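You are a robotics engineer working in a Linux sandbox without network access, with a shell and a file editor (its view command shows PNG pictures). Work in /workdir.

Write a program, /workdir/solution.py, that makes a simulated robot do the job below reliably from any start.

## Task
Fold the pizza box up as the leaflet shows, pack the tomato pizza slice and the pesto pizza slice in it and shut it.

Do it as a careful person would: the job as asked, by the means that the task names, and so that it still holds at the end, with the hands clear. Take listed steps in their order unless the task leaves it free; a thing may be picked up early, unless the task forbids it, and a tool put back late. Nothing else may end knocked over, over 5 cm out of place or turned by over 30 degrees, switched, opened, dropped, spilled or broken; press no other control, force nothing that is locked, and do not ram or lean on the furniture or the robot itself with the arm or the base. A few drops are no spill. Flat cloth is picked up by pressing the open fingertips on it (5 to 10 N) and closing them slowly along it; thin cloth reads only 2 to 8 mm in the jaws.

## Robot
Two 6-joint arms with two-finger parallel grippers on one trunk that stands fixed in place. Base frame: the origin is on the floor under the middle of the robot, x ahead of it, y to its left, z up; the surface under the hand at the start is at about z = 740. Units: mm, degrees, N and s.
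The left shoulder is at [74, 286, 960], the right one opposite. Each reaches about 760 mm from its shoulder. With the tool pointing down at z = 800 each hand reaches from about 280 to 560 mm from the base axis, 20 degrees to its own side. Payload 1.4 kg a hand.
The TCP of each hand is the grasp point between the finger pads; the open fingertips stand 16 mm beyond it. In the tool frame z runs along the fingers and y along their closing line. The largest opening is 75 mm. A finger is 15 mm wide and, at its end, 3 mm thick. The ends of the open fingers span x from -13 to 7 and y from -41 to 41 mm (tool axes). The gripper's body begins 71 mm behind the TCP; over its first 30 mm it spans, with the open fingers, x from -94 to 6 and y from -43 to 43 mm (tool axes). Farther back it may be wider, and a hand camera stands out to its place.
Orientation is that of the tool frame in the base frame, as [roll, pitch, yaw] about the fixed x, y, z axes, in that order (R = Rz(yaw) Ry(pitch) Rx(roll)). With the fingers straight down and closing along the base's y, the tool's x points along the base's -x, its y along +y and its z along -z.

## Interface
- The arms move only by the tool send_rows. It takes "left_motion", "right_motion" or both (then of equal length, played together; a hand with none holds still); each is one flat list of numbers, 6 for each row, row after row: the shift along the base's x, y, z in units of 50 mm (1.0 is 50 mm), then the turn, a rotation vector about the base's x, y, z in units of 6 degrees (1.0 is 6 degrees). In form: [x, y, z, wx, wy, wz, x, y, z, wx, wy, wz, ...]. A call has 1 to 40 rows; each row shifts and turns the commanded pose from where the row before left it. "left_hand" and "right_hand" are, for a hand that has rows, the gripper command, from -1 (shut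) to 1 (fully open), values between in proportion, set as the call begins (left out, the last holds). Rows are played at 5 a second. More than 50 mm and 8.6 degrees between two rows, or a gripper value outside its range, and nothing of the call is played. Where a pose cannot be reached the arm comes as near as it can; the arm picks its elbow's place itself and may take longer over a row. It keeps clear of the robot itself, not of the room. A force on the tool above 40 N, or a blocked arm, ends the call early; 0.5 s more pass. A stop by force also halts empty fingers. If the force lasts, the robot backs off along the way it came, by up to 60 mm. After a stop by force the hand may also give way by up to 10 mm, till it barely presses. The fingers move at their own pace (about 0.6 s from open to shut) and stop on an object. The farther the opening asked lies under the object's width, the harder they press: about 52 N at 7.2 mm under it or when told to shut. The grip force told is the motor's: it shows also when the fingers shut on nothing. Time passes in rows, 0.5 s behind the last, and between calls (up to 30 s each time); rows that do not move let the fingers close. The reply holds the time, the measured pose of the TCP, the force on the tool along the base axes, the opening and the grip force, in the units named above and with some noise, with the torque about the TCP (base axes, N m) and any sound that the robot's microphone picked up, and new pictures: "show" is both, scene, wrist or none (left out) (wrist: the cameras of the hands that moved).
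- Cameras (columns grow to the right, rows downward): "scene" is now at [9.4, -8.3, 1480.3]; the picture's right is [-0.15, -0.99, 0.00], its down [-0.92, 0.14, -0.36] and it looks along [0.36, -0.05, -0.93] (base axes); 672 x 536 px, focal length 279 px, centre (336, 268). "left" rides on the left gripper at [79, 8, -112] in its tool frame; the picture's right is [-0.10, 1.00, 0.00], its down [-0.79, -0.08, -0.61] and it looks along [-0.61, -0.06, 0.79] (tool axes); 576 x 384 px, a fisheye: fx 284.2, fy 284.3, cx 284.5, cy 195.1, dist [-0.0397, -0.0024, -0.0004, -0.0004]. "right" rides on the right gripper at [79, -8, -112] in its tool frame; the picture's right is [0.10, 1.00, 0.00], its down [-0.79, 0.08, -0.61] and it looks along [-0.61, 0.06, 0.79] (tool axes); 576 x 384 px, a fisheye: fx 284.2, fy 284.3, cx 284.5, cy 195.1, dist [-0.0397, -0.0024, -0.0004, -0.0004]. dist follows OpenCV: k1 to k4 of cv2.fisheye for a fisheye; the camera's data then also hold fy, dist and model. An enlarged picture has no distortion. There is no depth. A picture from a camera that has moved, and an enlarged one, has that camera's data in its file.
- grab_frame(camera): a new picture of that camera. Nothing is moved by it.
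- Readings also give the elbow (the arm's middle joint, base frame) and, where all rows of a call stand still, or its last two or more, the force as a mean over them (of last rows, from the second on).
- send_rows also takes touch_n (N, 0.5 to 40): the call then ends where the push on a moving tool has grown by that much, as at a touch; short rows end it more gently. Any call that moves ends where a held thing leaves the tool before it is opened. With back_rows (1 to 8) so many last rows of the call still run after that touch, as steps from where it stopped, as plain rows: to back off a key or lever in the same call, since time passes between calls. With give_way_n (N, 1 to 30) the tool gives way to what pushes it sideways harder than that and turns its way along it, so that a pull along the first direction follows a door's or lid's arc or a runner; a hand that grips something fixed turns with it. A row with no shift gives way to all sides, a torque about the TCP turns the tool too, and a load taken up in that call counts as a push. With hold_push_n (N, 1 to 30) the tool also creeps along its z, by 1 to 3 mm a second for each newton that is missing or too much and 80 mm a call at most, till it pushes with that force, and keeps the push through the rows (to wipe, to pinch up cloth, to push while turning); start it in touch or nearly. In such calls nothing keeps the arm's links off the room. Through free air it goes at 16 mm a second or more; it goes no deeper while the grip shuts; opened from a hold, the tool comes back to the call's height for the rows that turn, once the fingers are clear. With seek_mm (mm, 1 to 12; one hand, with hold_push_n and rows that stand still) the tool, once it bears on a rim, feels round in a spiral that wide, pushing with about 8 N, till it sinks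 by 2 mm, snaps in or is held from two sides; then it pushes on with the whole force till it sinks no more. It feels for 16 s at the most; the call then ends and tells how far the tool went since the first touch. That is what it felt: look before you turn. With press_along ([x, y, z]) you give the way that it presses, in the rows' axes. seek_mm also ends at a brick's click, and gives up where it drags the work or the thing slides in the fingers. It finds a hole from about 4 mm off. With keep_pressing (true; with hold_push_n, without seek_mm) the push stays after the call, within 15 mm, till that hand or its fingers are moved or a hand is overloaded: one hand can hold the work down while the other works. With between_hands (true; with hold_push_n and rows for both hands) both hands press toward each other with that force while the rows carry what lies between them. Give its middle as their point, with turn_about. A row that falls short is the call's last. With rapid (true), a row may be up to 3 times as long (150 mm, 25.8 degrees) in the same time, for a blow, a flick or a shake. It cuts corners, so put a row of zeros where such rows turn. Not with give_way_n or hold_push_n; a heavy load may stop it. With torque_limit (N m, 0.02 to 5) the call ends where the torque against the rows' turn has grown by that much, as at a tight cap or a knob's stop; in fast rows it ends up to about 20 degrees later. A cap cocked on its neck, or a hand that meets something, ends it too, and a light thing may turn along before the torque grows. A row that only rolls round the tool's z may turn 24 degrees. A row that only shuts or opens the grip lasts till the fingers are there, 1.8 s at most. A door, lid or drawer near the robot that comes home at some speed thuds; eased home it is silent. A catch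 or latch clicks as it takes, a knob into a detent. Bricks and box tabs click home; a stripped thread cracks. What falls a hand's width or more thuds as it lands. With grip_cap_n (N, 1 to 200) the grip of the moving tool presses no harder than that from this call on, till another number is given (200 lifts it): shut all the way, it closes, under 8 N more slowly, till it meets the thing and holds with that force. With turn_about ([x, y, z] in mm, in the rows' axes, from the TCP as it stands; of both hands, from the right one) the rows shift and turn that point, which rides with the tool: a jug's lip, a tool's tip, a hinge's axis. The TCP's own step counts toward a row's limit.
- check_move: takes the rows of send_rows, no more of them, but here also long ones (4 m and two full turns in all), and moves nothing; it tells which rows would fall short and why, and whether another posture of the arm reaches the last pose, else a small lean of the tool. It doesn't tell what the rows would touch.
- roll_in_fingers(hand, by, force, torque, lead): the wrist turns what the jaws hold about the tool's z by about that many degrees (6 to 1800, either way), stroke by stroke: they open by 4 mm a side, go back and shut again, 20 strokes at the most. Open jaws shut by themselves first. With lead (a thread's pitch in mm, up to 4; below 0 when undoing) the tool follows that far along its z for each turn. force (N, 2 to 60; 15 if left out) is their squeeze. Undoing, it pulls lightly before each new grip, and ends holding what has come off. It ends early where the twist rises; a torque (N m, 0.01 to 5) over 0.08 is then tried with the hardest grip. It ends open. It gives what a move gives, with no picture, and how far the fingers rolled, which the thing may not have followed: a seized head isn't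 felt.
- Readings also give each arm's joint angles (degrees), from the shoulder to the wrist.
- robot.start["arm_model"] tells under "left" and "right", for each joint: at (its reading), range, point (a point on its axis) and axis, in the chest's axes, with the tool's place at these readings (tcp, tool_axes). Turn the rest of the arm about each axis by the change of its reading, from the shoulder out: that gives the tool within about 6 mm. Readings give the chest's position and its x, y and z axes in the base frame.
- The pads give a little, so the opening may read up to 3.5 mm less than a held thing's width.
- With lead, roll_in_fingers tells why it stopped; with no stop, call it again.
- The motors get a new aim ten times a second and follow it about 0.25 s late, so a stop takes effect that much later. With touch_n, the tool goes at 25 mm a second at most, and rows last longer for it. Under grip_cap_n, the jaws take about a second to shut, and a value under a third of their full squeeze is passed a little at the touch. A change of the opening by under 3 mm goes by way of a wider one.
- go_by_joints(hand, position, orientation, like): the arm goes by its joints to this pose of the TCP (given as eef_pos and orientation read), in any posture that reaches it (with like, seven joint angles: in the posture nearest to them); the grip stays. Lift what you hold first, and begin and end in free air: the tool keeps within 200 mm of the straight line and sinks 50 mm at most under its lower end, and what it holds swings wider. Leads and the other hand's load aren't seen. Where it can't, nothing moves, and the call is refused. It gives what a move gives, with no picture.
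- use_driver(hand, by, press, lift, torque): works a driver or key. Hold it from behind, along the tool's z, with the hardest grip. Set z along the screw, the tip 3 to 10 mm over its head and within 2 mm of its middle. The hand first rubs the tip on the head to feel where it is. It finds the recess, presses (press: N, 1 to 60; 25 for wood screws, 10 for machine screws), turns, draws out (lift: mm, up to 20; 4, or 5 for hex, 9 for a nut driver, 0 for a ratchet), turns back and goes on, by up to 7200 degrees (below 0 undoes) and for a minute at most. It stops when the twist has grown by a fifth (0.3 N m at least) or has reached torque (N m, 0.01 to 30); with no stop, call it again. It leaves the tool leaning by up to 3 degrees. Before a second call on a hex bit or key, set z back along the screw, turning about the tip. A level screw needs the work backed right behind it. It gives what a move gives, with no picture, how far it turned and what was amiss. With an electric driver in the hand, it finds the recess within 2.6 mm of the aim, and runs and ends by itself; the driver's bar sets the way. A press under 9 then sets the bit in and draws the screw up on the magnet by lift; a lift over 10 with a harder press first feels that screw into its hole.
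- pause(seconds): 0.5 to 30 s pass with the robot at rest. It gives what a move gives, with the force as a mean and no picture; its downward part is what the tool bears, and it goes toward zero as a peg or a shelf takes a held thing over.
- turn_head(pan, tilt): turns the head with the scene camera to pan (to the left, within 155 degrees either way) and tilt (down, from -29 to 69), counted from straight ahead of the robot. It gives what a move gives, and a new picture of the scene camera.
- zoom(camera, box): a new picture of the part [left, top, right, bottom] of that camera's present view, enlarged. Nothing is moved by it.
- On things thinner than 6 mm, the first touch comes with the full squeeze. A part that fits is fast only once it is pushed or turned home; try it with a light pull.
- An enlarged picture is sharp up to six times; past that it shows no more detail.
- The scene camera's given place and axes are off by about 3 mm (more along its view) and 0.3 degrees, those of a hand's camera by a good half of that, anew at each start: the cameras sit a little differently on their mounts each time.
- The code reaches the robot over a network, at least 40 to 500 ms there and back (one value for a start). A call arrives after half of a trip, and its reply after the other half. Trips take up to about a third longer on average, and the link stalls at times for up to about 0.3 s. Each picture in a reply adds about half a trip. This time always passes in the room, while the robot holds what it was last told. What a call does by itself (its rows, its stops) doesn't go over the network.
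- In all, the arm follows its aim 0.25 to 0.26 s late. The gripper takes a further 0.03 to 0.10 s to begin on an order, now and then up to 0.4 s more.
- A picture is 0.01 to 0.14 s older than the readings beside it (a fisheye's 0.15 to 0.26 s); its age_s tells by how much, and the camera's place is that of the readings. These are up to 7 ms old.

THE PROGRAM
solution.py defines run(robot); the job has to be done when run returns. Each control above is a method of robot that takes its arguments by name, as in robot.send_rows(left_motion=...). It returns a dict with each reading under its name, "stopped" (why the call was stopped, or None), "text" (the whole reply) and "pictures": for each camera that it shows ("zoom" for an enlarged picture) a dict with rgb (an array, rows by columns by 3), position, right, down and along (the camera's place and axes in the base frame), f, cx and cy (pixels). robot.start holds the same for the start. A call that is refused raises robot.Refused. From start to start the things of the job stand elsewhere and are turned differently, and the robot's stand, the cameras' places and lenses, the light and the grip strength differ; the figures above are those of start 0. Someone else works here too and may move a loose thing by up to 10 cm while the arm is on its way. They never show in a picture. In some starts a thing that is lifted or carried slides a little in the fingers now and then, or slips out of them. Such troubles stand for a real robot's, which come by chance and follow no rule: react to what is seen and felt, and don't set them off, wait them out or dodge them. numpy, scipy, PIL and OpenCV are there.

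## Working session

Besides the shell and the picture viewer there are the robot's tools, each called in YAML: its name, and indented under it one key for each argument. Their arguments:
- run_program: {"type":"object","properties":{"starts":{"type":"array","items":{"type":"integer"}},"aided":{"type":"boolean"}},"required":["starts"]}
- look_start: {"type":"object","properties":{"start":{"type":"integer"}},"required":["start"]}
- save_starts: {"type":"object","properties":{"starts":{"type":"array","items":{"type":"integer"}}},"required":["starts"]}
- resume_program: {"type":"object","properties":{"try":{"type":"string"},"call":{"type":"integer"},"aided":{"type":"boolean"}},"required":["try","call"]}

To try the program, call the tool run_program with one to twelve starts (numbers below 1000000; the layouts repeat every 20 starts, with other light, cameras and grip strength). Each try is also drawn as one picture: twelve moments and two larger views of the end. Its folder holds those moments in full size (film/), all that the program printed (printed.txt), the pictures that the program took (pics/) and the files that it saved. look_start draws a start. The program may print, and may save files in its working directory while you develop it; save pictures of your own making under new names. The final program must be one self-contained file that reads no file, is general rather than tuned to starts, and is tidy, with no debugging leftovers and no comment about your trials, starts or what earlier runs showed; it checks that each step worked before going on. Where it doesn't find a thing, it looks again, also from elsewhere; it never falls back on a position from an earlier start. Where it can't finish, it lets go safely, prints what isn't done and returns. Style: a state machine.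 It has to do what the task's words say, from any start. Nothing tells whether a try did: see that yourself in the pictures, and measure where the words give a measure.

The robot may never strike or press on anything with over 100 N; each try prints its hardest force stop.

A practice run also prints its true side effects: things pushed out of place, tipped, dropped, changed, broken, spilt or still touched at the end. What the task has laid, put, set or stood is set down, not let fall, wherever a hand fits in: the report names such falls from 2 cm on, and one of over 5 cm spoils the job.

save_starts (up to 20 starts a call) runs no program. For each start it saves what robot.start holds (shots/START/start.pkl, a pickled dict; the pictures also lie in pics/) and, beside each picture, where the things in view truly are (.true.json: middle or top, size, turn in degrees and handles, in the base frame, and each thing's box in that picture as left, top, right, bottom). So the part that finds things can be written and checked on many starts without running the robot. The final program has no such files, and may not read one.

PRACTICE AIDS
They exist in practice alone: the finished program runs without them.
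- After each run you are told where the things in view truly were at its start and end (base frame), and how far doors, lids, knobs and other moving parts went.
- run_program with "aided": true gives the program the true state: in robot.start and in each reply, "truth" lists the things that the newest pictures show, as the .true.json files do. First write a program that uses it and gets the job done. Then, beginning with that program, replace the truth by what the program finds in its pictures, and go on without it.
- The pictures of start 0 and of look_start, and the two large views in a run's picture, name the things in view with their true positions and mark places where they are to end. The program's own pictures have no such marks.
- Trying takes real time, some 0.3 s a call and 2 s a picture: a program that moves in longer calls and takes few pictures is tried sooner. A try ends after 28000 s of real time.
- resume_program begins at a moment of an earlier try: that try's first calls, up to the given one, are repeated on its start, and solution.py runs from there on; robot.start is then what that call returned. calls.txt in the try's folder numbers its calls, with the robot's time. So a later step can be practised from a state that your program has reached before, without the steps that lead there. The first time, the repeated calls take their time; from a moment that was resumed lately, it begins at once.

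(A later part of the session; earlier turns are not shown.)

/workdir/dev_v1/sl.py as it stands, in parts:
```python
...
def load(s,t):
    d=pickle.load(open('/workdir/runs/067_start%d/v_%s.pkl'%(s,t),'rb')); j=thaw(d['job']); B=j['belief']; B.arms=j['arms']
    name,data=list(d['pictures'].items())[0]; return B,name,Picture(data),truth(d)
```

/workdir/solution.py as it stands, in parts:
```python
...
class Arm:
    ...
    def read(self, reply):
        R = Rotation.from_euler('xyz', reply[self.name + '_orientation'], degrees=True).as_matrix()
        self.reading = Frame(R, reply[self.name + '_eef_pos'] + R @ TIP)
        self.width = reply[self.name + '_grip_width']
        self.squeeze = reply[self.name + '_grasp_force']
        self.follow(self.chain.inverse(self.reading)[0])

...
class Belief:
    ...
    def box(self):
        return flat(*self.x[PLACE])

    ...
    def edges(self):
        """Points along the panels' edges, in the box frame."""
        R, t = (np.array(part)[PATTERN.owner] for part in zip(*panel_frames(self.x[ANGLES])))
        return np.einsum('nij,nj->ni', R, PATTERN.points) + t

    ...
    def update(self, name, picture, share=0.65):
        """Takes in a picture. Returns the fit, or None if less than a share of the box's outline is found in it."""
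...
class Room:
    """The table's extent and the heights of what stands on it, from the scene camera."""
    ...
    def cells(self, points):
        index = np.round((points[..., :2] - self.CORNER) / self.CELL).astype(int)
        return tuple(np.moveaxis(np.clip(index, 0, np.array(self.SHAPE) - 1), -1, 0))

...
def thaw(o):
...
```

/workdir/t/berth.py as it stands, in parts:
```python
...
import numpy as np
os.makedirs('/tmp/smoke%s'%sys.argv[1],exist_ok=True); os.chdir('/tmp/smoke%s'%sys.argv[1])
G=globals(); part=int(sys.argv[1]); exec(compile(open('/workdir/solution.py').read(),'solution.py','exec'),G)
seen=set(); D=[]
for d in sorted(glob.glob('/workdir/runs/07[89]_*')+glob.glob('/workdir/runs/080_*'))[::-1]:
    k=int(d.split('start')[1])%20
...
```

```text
truly, at the start (base frame, mm): pizza box middle [363.0, 202.0, 741.0], turned -16.0 degrees; tomato pizza slice middle [617.0, -101.0, 763.0], turned 61.0 degrees; pizza box inside top [363.0, 203.0, 743.0], turned -16.0 degrees; pesto pizza slice middle [532.0, -48.0, 763.0], turned 54.0 degrees; pizza box left side middle [266.0, 229.0, 741.0], turned to 0.0 degrees (shut 90.0, open 0.0); pizza box front wall middle [334.0, 100.0, 741.0], turned to -0.0 degrees (shut 90.0, open 0.0); pizza box right side middle [459.0, 174.0, 741.0], turned to 0.0 degrees (shut 90.0, open 0.0); pizza box wall top middle [328.0, 79.0, 741.0], turned to 0.0 degrees (shut 90.0, open 0.0); pizza box back wall middle [392.0, 303.0, 741.0], turned to -0.0 degrees (shut 90.0, open 0.0); pizza box left front ear middle [238.0, 127.0, 741.0], turned to 0.0 degrees (shut 90.0, open 0.0); pizza box inner wall middle [322.0, 59.0, 741.0], turned to 0.0 degrees (shut 90.0, open 0.0); pizza box left back ear middle [296.0, 329.0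, 741.0], turned to 0.0 degrees (shut 90.0, open 0.0); pizza box right front ear middle [430.0, 72.0, 741.0], turned to 0.0 degrees (shut 90.0, open 0.0); slim beaker middle [500.0, -640.0, 796.0], turned -90.0 degrees; pizza box right back ear middle [487.0, 275.0, 741.0], turned to 0.0 degrees (shut 90.0, open 0.0); beaker ring middle [357.0, -689.0, 748.0], turned -82.0 degrees
truly, at the end (base frame, mm): pizza box middle [340.0, 101.0, 741.0], turned 3.0 degrees; tomato pizza slice middle [306.0, 94.0, 754.0], turned 95.0 degrees; pizza box inside top [340.0, 103.0, 743.0], turned 3.0 degrees; pesto pizza slice middle [376.0, 109.0, 754.0], turned 92.0 degrees; beaker ring middle [357.0, -689.0, 748.0], turned -82.0 degrees; slim beaker middle [500.0, -640.0, 796.0], turned -90.0 degrees; pizza box left back ear middle [276.0, 182.0, 760.0], turned to 89.2 degrees (shut 90.0, open 0.0); pizza box back wall middle [336.0, 189.0, 760.0], turned to 86.5 degrees (shut 90.0, open 0.0); pizza box right back ear middle [397.0, 187.0, 760.0], turned to 89.2 degrees (shut 90.0, open 0.0); spacer tube middle [530.0, -750.0, 790.0], turned -90.0 degrees; pizza box left lid wing middle [263.0, 103.0, 761.0], turned to 89.3 degrees (shut 90.0, open 0.0)
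truly, parts that move: pizza box left side turns from 90 (shut) to 0 (open) degrees: 0 at the start, 0 to 140.4 on the way, 89.5 at the end; pizza box front wall turns from 90 (shut) to 0 (open) degrees: -0 at the start, -0.1 to 90.9 on the way, 89.2 at the end; pizza box right side turns from 90 (shut) to 0 (open) degrees: 0 at the start, 0 to 144.1 on the way, 89.6 at the end; pizza box wall top turns from 90 (shut) to 0 (open) degrees: 0 at the start, 0 to 97.3 on the way, 81.1 at the end; pizza box back wall turns from 90 (shut) to 0 (open) degrees: -0 at the start, -0.5 to 90.7 on the way, 86.5 at the end; pizza box left front ear turns from 90 (shut) to 0 (open) degrees: 0 at the start, -13.4 to 150 on the way, 89.5 at the end; pizza box inner wall turns from 90 (shut) to 0 (open) degrees: 0 at the start, -0.3 to 110.5 on the way, 97.6 at the end; pizza box left back ear turns from 90 (shut) to 0 (open) degrees: 0 at the start, -13.3 to 144.6 on the way, 89.2 at the end

start 75: the program ran to its end; ended at 1541 s after 568 calls; force stops 2, the hardest at 40 N; side effects: none; picture: runs/101_start75/film.png
truly, at the start (base frame, mm): pizza box middle [342.0, 265.0, 741.0], turned -7.0 degrees; tomato pizza slice middle [589.0, -78.0, 763.0], turned 75.0 degrees; pizza box inside top [342.0, 267.0, 743.0], turned -7.0 degrees; pesto pizza slice middle [494.0, -47.0, 763.0], turned 68.0 degrees; pizza box left side middle [242.0, 277.0, 741.0], turned to 0.0 degrees (shut 90.0, open 0.0); pizza box front wall middle [330.0, 161.0, 741.0], turned to -0.0 degrees (shut 90.0, open 0.0); pizza box left front ear middle [230.0, 171.0, 741.0], turned to 0.0 degrees (shut 90.0, open 0.0); pizza box back wall middle [354.0, 370.0, 741.0], turned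 to -0.0 degrees (shut 90.0, open 0.0); pizza box left back ear middle [254.0, 381.0, 741.0], turned to 0.0 degrees (shut 90.0, open 0.0); pizza box wall top middle [327.0, 139.0, 741.0], turned to 0.0 degrees (shut 90.0, open 0.0); pizza box right side middle [441.0, 254.0, 741.0], turned to 0.0 degrees (shut 90.0, open 0.0); pizza box inner wall middle [325.0, 118.0, 741.0], turned to 0.0 degrees (shut 90.0, open 0.0); pizza box right front ear middle [429.0, 149.0, 741.0], turned to 0.0 degrees (shut 90.0, open 0.0); pizza box right back ear middle [453.0, 358.0, 741.0], turned to 0.0 degrees (shut 90.0, open 0.0); pizza box lid middle [365.0, 469.0, 741.0], turned to 0.0 degrees (shut 90.0, open 0.0); pizza box left lid wing middle [275.0, 482.0, 741.0], turned to 0.0 degrees (shut 90.0, open 0.0)
truly, at the end (base frame, mm): pizza box middle [340.0, 109.0, 741.0], turned 0.0 degrees; tomato pizza slice middle [303.0, 116.0, 754.0], turned 90.0 degrees; pizza box inside top [340.0, 111.0, 743.0], turned 0.0 degrees; pesto pizza slice middle [376.0, 116.0, 754.0], turned 91.0 degrees; beaker ring middle [357.0, -689.0, 748.0], turned -82.0 degrees; slim beaker middle [500.0, -640.0, 796.0], turned -90.0 degrees; pizza box left back ear middle [279.0, 192.0, 760.0], turned to 89.2 degrees (shut 90.0, open 0.0); pizza box back wall middle [340.0, 196.0, 760.0], turned to 87.0 degrees (shut 90.0, open 0.0); pizza box right back ear middle [400.0, 193.0, 760.0], turned to 89.2 degrees (shut 90.0, open 0.0); spacer tube middle [530.0, -750.0, 790.0], turned -90.0 degrees; pizza box left lid wing middle [263.0, 113.0, 761.0], turned to 88.5 degrees (shut 90.0, open 0.0)
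truly, parts that move: pizza box left side turns from 90 (shut) to 0 (open) degrees: 0 at the start, 0 to 141.9 on the way, 89.5 at the end; pizza box front wall turns from 90 (shut) to 0 (open) degrees: -0 at the start, -0.1 to 91 on the way, 89.3 at the end; pizza box left front ear turns from 90 (shut) to 0 (open) degrees: 0 at the start, -13.5 to 149.5 on the way, 89.5 at the end; pizza box back wall turns from 90 (shut) to 0 (open) degrees: -0 at the start, -1 to 90.7 on the way, 87 at the end; pizza box left back ear turns from 90 (shut) to 0 (open) degrees: 0 at the start, -13.7 to 149 on the way, 89.2 at the end; pizza box wall top turns from 90 (shut) to 0 (open) degrees: 0 at the start, 0 to 97.8 on the way, 81.5 at the end; pizza box right side turns from 90 (shut) to 0 (open) degrees: 0 at the start, 0 to 151.7 on the way, 89.5 at the end; pizza box inner wall turns from 90 (shut) to 0 (open) degrees: 0 at the start, -0.3 to 111.8 on the way, 97.5 at the end
packing: the right camera does not show the box as expected

start 76: the program ran to its end; ended at 1491 s after 497 calls; force stops 0; side effects: none; picture: runs/101_start76/film.png
truly, at the start (base frame, mm): pizza box middle [410.0, 166.0, 741.0], turned -8.0 degrees; tomato pizza slice middle [579.0, -154.0, 763.0], turned 41.0 degrees; pizza box inside top [410.0, 168.0, 743.0], turned -8.0 degrees; pesto pizza slice middle [518.0, -75.0, 763.0], turned 34.0 degrees; pizza box left lid wing middle [350.0, 385.0, 741.0], turned to 0.0 degrees (shut 90.0, open 0.0); pizza box lid flap middle [453.0, 464.0, 741.0], turned to 0.0 degrees (shut 90.0, open 0.0); pizza box left back ear middle [326.0, 284.0, 741.0], turned to 0.0 degrees (shut 90.0, open 0.0); pizza box lid middle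 [440.0, 370.0, 741.0], turned to 0.0 degrees (shut 90.0, open 0.0); pizza box back wall middle [425.0, 271.0, 741.0], turned to -0.0 degrees (shut 90.0, open 0.0); pizza box left side middle [311.0, 181.0, 741.0], turned to 0.0 degrees (shut 90.0, open 0.0); pizza box right lid wing middle [530.0, 359.0, 741.0], turned to 0.0 degrees (shut 90.0, open 0.0); beaker ring middle [357.0, -739.0, 748.0], turned -82.0 degrees; slim beaker middle [500.0, -690.0, 796.0], turned -90.0 degrees; pizza box right back ear middle [524.0, 255.0, 741.0], turned to 0.0 degrees (shut 90.0, open 0.0)
truly, at the end (base frame, mm): pizza box middle [346.0, 101.0, 741.0], turned 0.0 degrees; tomato pizza slice middle [308.0, 106.0, 754.0], turned 89.0 degrees; pizza box inside top [346.0, 102.0, 743.0], turned 0.0 degrees; pesto pizza slice middle [385.0, 102.0, 754.0], turned 89.0 degrees; beaker ring middle [357.0, -739.0, 748.0], turned -82.0 degrees; slim beaker middle [500.0, -690.0, 796.0], turned -90.0 degrees; pizza box left back ear middle [286.0, 184.0, 760.0], turned to 89.2 degrees (shut 90.0, open 0.0); pizza box back wall middle [347.0, 188.0, 760.0], turned to 86.4 degrees (shut 90.0, open 0.0); pizza box right back ear middle [407.0, 184.0, 760.0], turned to 89.2 degrees (shut 90.0, open 0.0)
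truly, parts that move: pizza box left lid wing turns from 90 (shut) to 0 (open) degrees: 0 at the start, 0 to 154.4 on the way, 90 at the end; pizza box lid flap turns from 90 (shut) to 0 (open) degrees: 0 at the start, 0 to 118.3 on the way, 83.4 at the end; pizza box left back ear turns from 90 (shut) to 0 (open) degrees: 0 at the start, -36.8 to 148.7 on the way, 89.2 at the end; pizza box lid turns from 90 (shut) to 0 (open) degrees: 0 at the start, -0.5 to 96.1 on the way, 95.9 at the end; pizza box back wall turns from 90 (shut) to 0 (open) degrees: -0 at the start, -0.4 to 90.7 on the way, 86.4 at the end; pizza box left side turns from 90 (shut) to 0 (open) degrees: 0 at the start, 0 to 148.2 on the way, 89.5 at the end; pizza box right lid wing turns from 90 (shut) to 0 (open) degrees: 0 at the start, 0 to 153.3 on the way, 90.6 at the end; pizza box right back ear turns from 90 (shut) to 0 (open) degrees: 0 at the start, -13.3 to 148.5 on the way, 89.2 at the end
```

```bash
cd /workdir; W=200 sh L 101_start69 | cut -c1-210 | head -70
```

```text
6 == survey t=25 T(283,131,0,10,0) d(-19,-7,4) 
9 == calibrate t=41 T(283,131,0,10,0) d(-1,-0,-0) 
20 side+ (left, 1, -10) 0->5 true 7 [288 134 10] d(1,3,0) 
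31 side+ (left, 1, -10) 5->14 true 17 [289 134 11] d(-1,2,1) 
42 side+ (left, 1, -10) 14->19 true 25 [286 133 11] d(-2,1,1) side+ 20/25
53 side+ (left, 1, -10) 19->10 true 33 [285 133 11] d(-1,1,1) side+ 11/33
64 side+ (left, 1, -10) 10->-17 true 63 [276 134 10] d(-3,3,1) fe+ 7/0 side+ -18/63
74 side+ (left, 1, -10) -17->-5 true 63 [282 136 11] d(-2,5,2) fe+ 8/0 side+ -6/63
84 side+ (left, 1, -10) -5->0 true 63 [292 133 11] d(2,2,1) fe+ 8/0 side+ 0/63
94 side+ (left, 1, -10) 0->13 true 63 [300 133 11] d(3,1,1) fe+ 11/0 side+ 13/63
94 TROUBLE in side_walls [fold:1351,:1383, arrange:1203] no place is found for the box where the hands reach
94 == recover t=232 T(297,132,0,10,0) d(3,1,1) fe+ 11/0 side+ 13/63
99 == survey t=275 T(297,132,0,10,0) d(2,-1,-1) be+ 13/0 fe+ 12/0
102 == calibrate t=291 T(297,132,0,10,0) d(0,-1,-1) be+ 12/0 fe+ 12/0 side+ -8/63
112 side+ (left, 1, -10) -7->63 true 63 [297 133 9] d(-1,1,-0) be+ 12/0 fe+ 10/0
128 side+ (left, 1, 0) 63->87 true 87 bent 160 [291 130 8] d(0,-2,0) be+ 12/-12
128 TROUBLE in side_walls [fold:1351,:1383, arrange:1203] no place is found for the box where the hands reach
128 == recover t=367 T(291,132,1,8,0) d(0,-2,0) be+ 12/-12
130 == survey t=372 T(291,132,1,8,0) d(-13,-2,1) be+ 16/-12 side+ 0/87
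133 == calibrate t=392 T(291,132,1,8,0) d(0,-3,0) be+ 8/-12 side+ -13/87
143 side+ (left, 1, 0) -12->10 true 87 [295 132 8] d(-1,0,0) be+ 8/-12 side+ 10/87
153 side+ (left, 1, 0) 10->12 true 87 [301 130 9] d(0,-1,-0) be+ 8/-12 side+ 12/87
163 side+ (left, 1, 0) 12->0 true 87 [308 128 9] d(2,-3,0) be+ 8/-12 side+ 0/87
173 side+ (left, 1, 0) 0->12 true 87 [315 126 10] d(2,-4,-0) be+ 8/-12 side+ 12/87
185 side+ (left, 1, 0) 12->87 true 87 [312 125 10] d(-1,-5,-0) be+ 8/-14
185 TROUBLE in side_walls [fold:1351,:1383, arrange:1203] no place is found for the box where the hands reach
185 == recover t=512 T(313,130,0,10,0) d(-1,-5,-0) be+ 8/-14
187 == survey t=517 T(313,130,0,10,0) d(6,-4,-0) be+ 8/-14 side+ 80/87
190 == calibrate t=537 T(313,130,0,10,0) d(-1,-2,-0) be+ 7/-14 side+ 68/87
206 side+ (left, 1, 0) 68->87 true 87 bent 160 [306 123 9] d(-3,-5,0) be+ 6/-12
206 TROUBLE in side_walls [fold:1351,:1383, arrange:1203] no place is found for the box where the hands reach
206 == recover t=592 T(309,128,0,9,0) d(-3,-5,0) be+ 6/-12
208 == survey t=597 T(309,128,0,9,0) d(6,-4,0) be+ 6/-12 side+ 79/87
211 == calibrate t=618 T(309,128,0,9,0) d(-1,-3,-0) be+ 4/-12 side+ 68/87
226 side+ (left, 1, 0) 68->10 true 87 bent 160 [306 124 9] d(-2,-4,-0) be+ 4/-12 side+ 10/87
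236 side+ (left, 1, 0) 0->12 true 87 [310 129 9] d(-5,1,0) be+ 3/-12 side+ 12/87
246 side+ (left, 1, 0) 12->12 true 87 [318 127 9] d(-2,0,-1) be+ 3/-12 side+ 12/87
257 side+ (left, 1, 0) 12->0 true 87 [315 123 9] d(-3,-3,0) be+ 3/-13 side+ 0/87
267 side+ (left, 1, 0) 0->12 true 87 [318 128 10] d(-5,3,-0) be+ 3/-13 side+ 12/87
278 side+ (left, 1, 0) 12->23 true 87 [314 123 9] d(-5,-2,0) be+ 3/-13 side+ 24/87
292 side+ (left, 1, 0) 23->0 true 88 bent 160 [307 123 9] d(-7,-1,0) be+ 3/-12 side+ 0/88
302 side+ (left, 1, 0) 0->12 true 87 [313 125 9] d(-6,2,0) be+ 4/-12 side+ 12/87
313 side+ (left, 1, 0) 12->10 true 88 [317 121 9] d(-5,-3,0) be+ 4/-14 side+ 11/88
 NOTE 322 stopped in row 1 (left hand): the force on the tool passed its limit at 40 N 
325 side+ (left, 1, 0) 10->22 true 88 [299 126 7] d(-3,3,-0) be+ 4/-13 side+ 23/88
336 side+ (left, 1, 0) 22->0 true 87 [305 126 7] d(-2,3,-0) be+ 4/-13 side+ 0/87
346 side+ (left, 1, 0) 0->12 true 87 [309 125 6] d(-0,3,-1) be+ 4/-13 side+ 12/87
 NOTE 355 stopped in row 2 (left hand): the force on the tool passed its limit at 40 N 
358 side+ (left, 1, 0) 12->25 true 88 [289 123 5] d(-1,2,-0) be+ 4/-13 fe+ -3/-13 side+ 26/88
369 side+ (left, 1, 0) 25->11 true 87 [292 122 5] d(-1,2,-0) be+ 4/-13 fe+ -5/-13 side+ 11/87
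369 TROUBLE in side_walls [side_walls:1983, fold:1349] the side+ does not stay up
369 == recover t=1027 T(293,120,0,5,0) d(-1,2,-0) be+ 4/-13 fe+ -5/-13 side+ 11/87
371 == survey t=1034 T(293,120,0,5,0) d(-5,-1,-0) be+ 16/-13 side+ 2/87
375 == calibrate t=1056 T(293,120,0,5,0) d(1,-2,-0) be+ 6/-13 fe+ -4/-13 side+ -17/87
385 side+ (left, 1, 0) -16->0 true 87 [299 119 5] d(-1,-1,0) be+ 6/-13 fe+ -4/-13 side+ 0/87
395 side+ (left, 1, 0) 0->0 true 87 [304 121 5] d(-2,2,0) be+ 6/-13 fe+ -4/-13 side+ 0/87
405 side+ (left, 1, 0) 0->0 true 87 [305 118 5] d(-1,-1,1) be+ 6/-13 fe+ -4/-13 side+ 0/87
415 side+ (left, 1, 0) 0->12 true 87 [311 119 4] d(1,0,0) be+ 6/-13 fe+ -4/-13 side+ 12/87
425 side+ (left, 1, 0) 12->11 true 87 [316 118 4] d(1,-2,0) be+ 6/-13 fe+ -6/-13 side+ 12/87
436 side+ (left, 1, 0) 11->26 true 88 [309 118 4] d(-4,-2,1) be+ 6/-13 fe+ -4/-13 side+ 26/88
446 side+ (left, 1, 0) 26->11 true 87 [311 121 4] d(-5,1,0) be+ 6/-13 fe+ -4/-13 side+ 12/87
457 side+ (left, 1, 0) 11->0 true 88 [302 120 4] d(-3,-0,1) be+ 6/-13 fe+ -4/-13 side+ 0/88
467 side+ (left, 1, 0) 0->11 true 87 [305 120 3] d(-4,1,0) be+ 6/-13 fe+ -5/-13 side+ 12/87
478 side+ (left, 1, 0) 11->85 true 87 [305 114 2] d(-6,-6,0) be+ 1/-13
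478 TROUBLE in side_walls [fold:1351,:1383, arrange:1203] no place is found for the box where the hands reach
478 == recover t=1301 T(311,120,0,2,0) d(-6,-6,0) be+ 1/-13
480 == survey t=1306 T(311,120,0,2,0) d(3,-6,0) be+ 1/-13
483 == calibrate t=1326 T(311,120,0,2,0) d(-0,-2,-0) be+ 1/-13 side+ 71/87
499 side+ (left, 1, 0) 70->87 true 88 bent 160 [305 116 2] d(-2,-5,-0) be+ 3/-14
499 TROUBLE in side_walls [fold:1351,:1383, arrange:1203] no place is found for the box where the hands reach
```

```bash
cd /workdir; W=200 sh L 101_start61 | cut -c1-200 | sed -n '12,70p'
```

```text
 NOTE 105 stopped in row 3 (left hand): the arm was blocked (hand on something outside)
108 side+ (left, 1, 0) 17->24 true 26 [366 145 -3] d(3,1,2) 
 NOTE 118 stopped in row 3 (left hand): the arm was blocked (hand on something outside)
121 side+ (left, 1, 0) 24->51 true 47 [319 152 -7] d(4,-0,2) 
131 shift [319 152 -7] goal [390. 120.] -10 -> [389 124 -7]
 NOTE 139 stopped in row 4 (left hand): the force on the tool passed its limit at 40 N 
142 side+ (left, 1, 10) 51->51 true 50 [359 127 -11] d(3,-0,1) 
157 side+ (left, 1, 0) 51->78 true 77 bent 160 [340 135 -13] d(4,-1,1) 
172 side+ (left, 1, 0) 78->83 true 82 bent 160 [331 136 -14] d(7,-6,1) 
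188 side+ (left, 1, 10) 83->84 true 83 bent 166 [318 148 -17] d(9,2,0) 
188 == side_walls t=549 T(309,146,1,-17,0) side+=83 side-=86 d(9,2,0) 
194 shift [318 148 -17] goal [390. 180.] 0 -> [386 179 0]
224 shift [376 171 2] goal [390. 140.] -20 -> [391 142 -20]
233 == ears t=729 T(389,139,1,-22,0) be+=86 be-=87 fe+=89 fe-=89 d(1,6,1) 
244 top (left, -1, 0) 0->3 true 4 -1 [392 143 -22] d(3,5,0) 
255 top (left, -1, 0) 3->6 true 8 -1 [399 145 -23] d(9,6,0) 
266 top (left, -1, 0) 6->9 true 10 -1 [400 145 -23] d(10,6,-1) 
277 top (left, -1, 0) 9->10 true 11 -1 [402 145 -23] d(12,7,0) 
288 top (left, -1, 0) 10->12 true 13 -1 [400 144 -23] d(10,6,0) 
299 top (left, -1, 0) 12->14 true 15 -1 [401 144 -22] d(12,6,-0) 
307 shift [401 144 -22] goal [390. 120.] -10 -> [389 120 -10]
331 TROUBLE in front_wall [front_wall:1998, roll_front:1520, check_front:1570] the front wall has not stayed rolled in
335 == recover t=931 T(377,115,0,-10,0) d(-4,3,-0) top 54/28
338 == survey t=943 T(377,115,0,-10,0) d(1,1,0) 
341 == calibrate t=963 T(377,115,0,-10,0) d(-1,4,0) 
347 shift [376 119 -10] goal [390. 100.] 0 -> [388 104 1]
373 TROUBLE in front_wall [front_wall:2000, roll_front:1520, check_front:1570] the front wall has not stayed rolled in
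377 == recover t=1040 T(389,98,0,0,0) d(-2,5,0) inner 59/68 top 50/38
380 == survey t=1052 T(389,98,0,0,0) d(1,4,0) 
383 == calibrate t=1073 T(389,98,0,0,0) d(-1,4,0) inner 52/68 top 50/38
389 shift [388 102 0] goal [390. 100.] -20 -> [391 101 -20]
411 TROUBLE in front_wall [tuck_front:1545, finish_front:1590, check_front:1570] the front wall has not stayed rolled in
415 == recover t=1148 T(371,69,1,-20,0) d(-2,5,-0) front 22/14 fe+ 88/82 inner 5/68 top 15/37
418 == survey t=1160 T(371,69,1,-20,0) d(-1,3,0) 
421 == calibrate t=1182 T(371,69,1,-20,0) d(-0,3,0) front 26/14 fe+ 88/82 inner 9/68 top 81/37
427 shift [371 72 -20] goal [390. 120.] -10 -> [385 123 -9]
455 TROUBLE in front_wall [front_wall:1998, roll_front:1520, check_front:1570] the front wall has not stayed rolled in
459 == recover t=1267 T(388,119,0,-10,0) d(-5,-1,1) front 27/13 inner 99/62 top 78/31
462 == survey t=1279 T(388,119,0,-10,0) d(-0,3,1) 
465 == calibrate t=1302 T(388,119,0,-10,0) d(-1,3,1) inner 51/62 top 43/31
493 TROUBLE in front_wall [front_wall:1998, roll_front:1520, check_front:1570] the front wall has not stayed rolled in
497 == recover t=1365 T(387,119,0,-10,0) d(-0,0,1) front 28/14 inner 98/61 top 78/30
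500 == survey t=1377 T(387,119,0,-10,0) d(0,3,1) 
503 == calibrate t=1399 T(387,119,0,-10,0) d(-1,3,1) 
531 TROUBLE in front_wall [front_wall:1998, roll_front:1520, check_front:1570] the front wall has not stayed rolled in
535 == recover t=1464 T(387,118,1,-10,0) d(-2,0,1) front 22/13 inner 100/60 top 71/29
538 == survey t=1476 T(387,118,1,-10,0) d(-0,3,1) 
541 == calibrate t=1499 T(387,118,1,-10,0) d(-1,3,1) inner 46/60 top 45/29
569 TROUBLE in front_wall [front_wall:1998, roll_front:1520, check_front:1570] the front wall has not stayed rolled in
```

```bash
cd /workdir; ls runs/101_start69/cp_*; ls runs/101_start69/pics | head -12; cat t/lk.py | head -30; cat > t/rm.py <<'E'
import sys,os,pickle,glob,time
import numpy as np
os.makedirs('/tmp/smoke',exist_ok=True); os.chdir('/tmp/smoke')
exec(compile(open('/workdir/solution.py').read(),'solution.py','exec'),globals())
ims=[]
for f in sys.argv[1:]:
    n,t,st,room=pickle.load(open('/workdir/runs/'+f,'rb'))
    J=thaw(st); J.belief.arms=J.arms; J.belief.room=Room.__new__(Room); J.room.__dict__.update(room)
    im=np.dstack([(J.room.inside>5)*120+(J.room.inside>80)*60,np.minimum(J.room.heights,60)*4,(J.room.heights>40)*255]).astype(np.uint8)
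    c=J.room.cells(J.belief.box(J.belief.edges())); im[c]=255
    ims.append(cv2.resize(im[::-1,::-1],None,fx=2,fy=2,interpolation=0))
ims+=[ims[0]*0]*(len(ims)%2)
cv2.imwrite('/workdir/m.png',np.vstack([np.hstack(ims[i:i+2]) for i in range(0,len(ims),2)]))
E
python3 t/rm.py $(cd runs; ls 101_start69/cp_side* | head -4) 080_start49/cp_ears_178.pkl 101_start64/$(cd runs/101_start64; ls cp_shut* | head -1)
```

```text
runs/101_start69/cp_side_walls_102.pkl
runs/101_start69/cp_side_walls_133.pkl
runs/101_start69/cp_side_walls_190.pkl
runs/101_start69/cp_side_walls_211.pkl
runs/101_start69/cp_side_walls_375.pkl
runs/101_start69/cp_side_walls_483.pkl
runs/101_start69/cp_side_walls_9.pkl
000_left.json
000_left.png
000_right.json
000_right.png
000_scene.json
000_scene.png
004_scene.json
004_scene.png
005_scene.json
005_scene.png
006_scene.json
006_scene.png
exec(open('/workdir/t/look.py').read().split("if __name__")[0])
ims=[]
for a in sys.argv[1:]:
    run,n=a.split(':'); B,name,pic,T=replay(run,int(n)); s=bstr(B); f=B.fit(name,pic); g=B.update(name,pic)
    print(a,name,s,'|',tstr(T),'| first',f.agree.sum(),f.judged.sum(),'after',g and '%d/%d %s'%(g.agree.sum(),g.judged.sum(),bstr(B)))
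    im=cv2.resize(overlay(B,name,pic,g or f),(691,461),interpolation=cv2.INTER_AREA); cv2.putText(im,a[4:],(5,20),0,0.6,(255,255,0),2); ims.append(im)
if len(ims)%2: ims.append(ims[0]*0)
Image.fromarray(np.vstack([np.hstack(ims[i:i+2]) for i in range(0,len(ims),2)])).save('/tmp/a.png')
```

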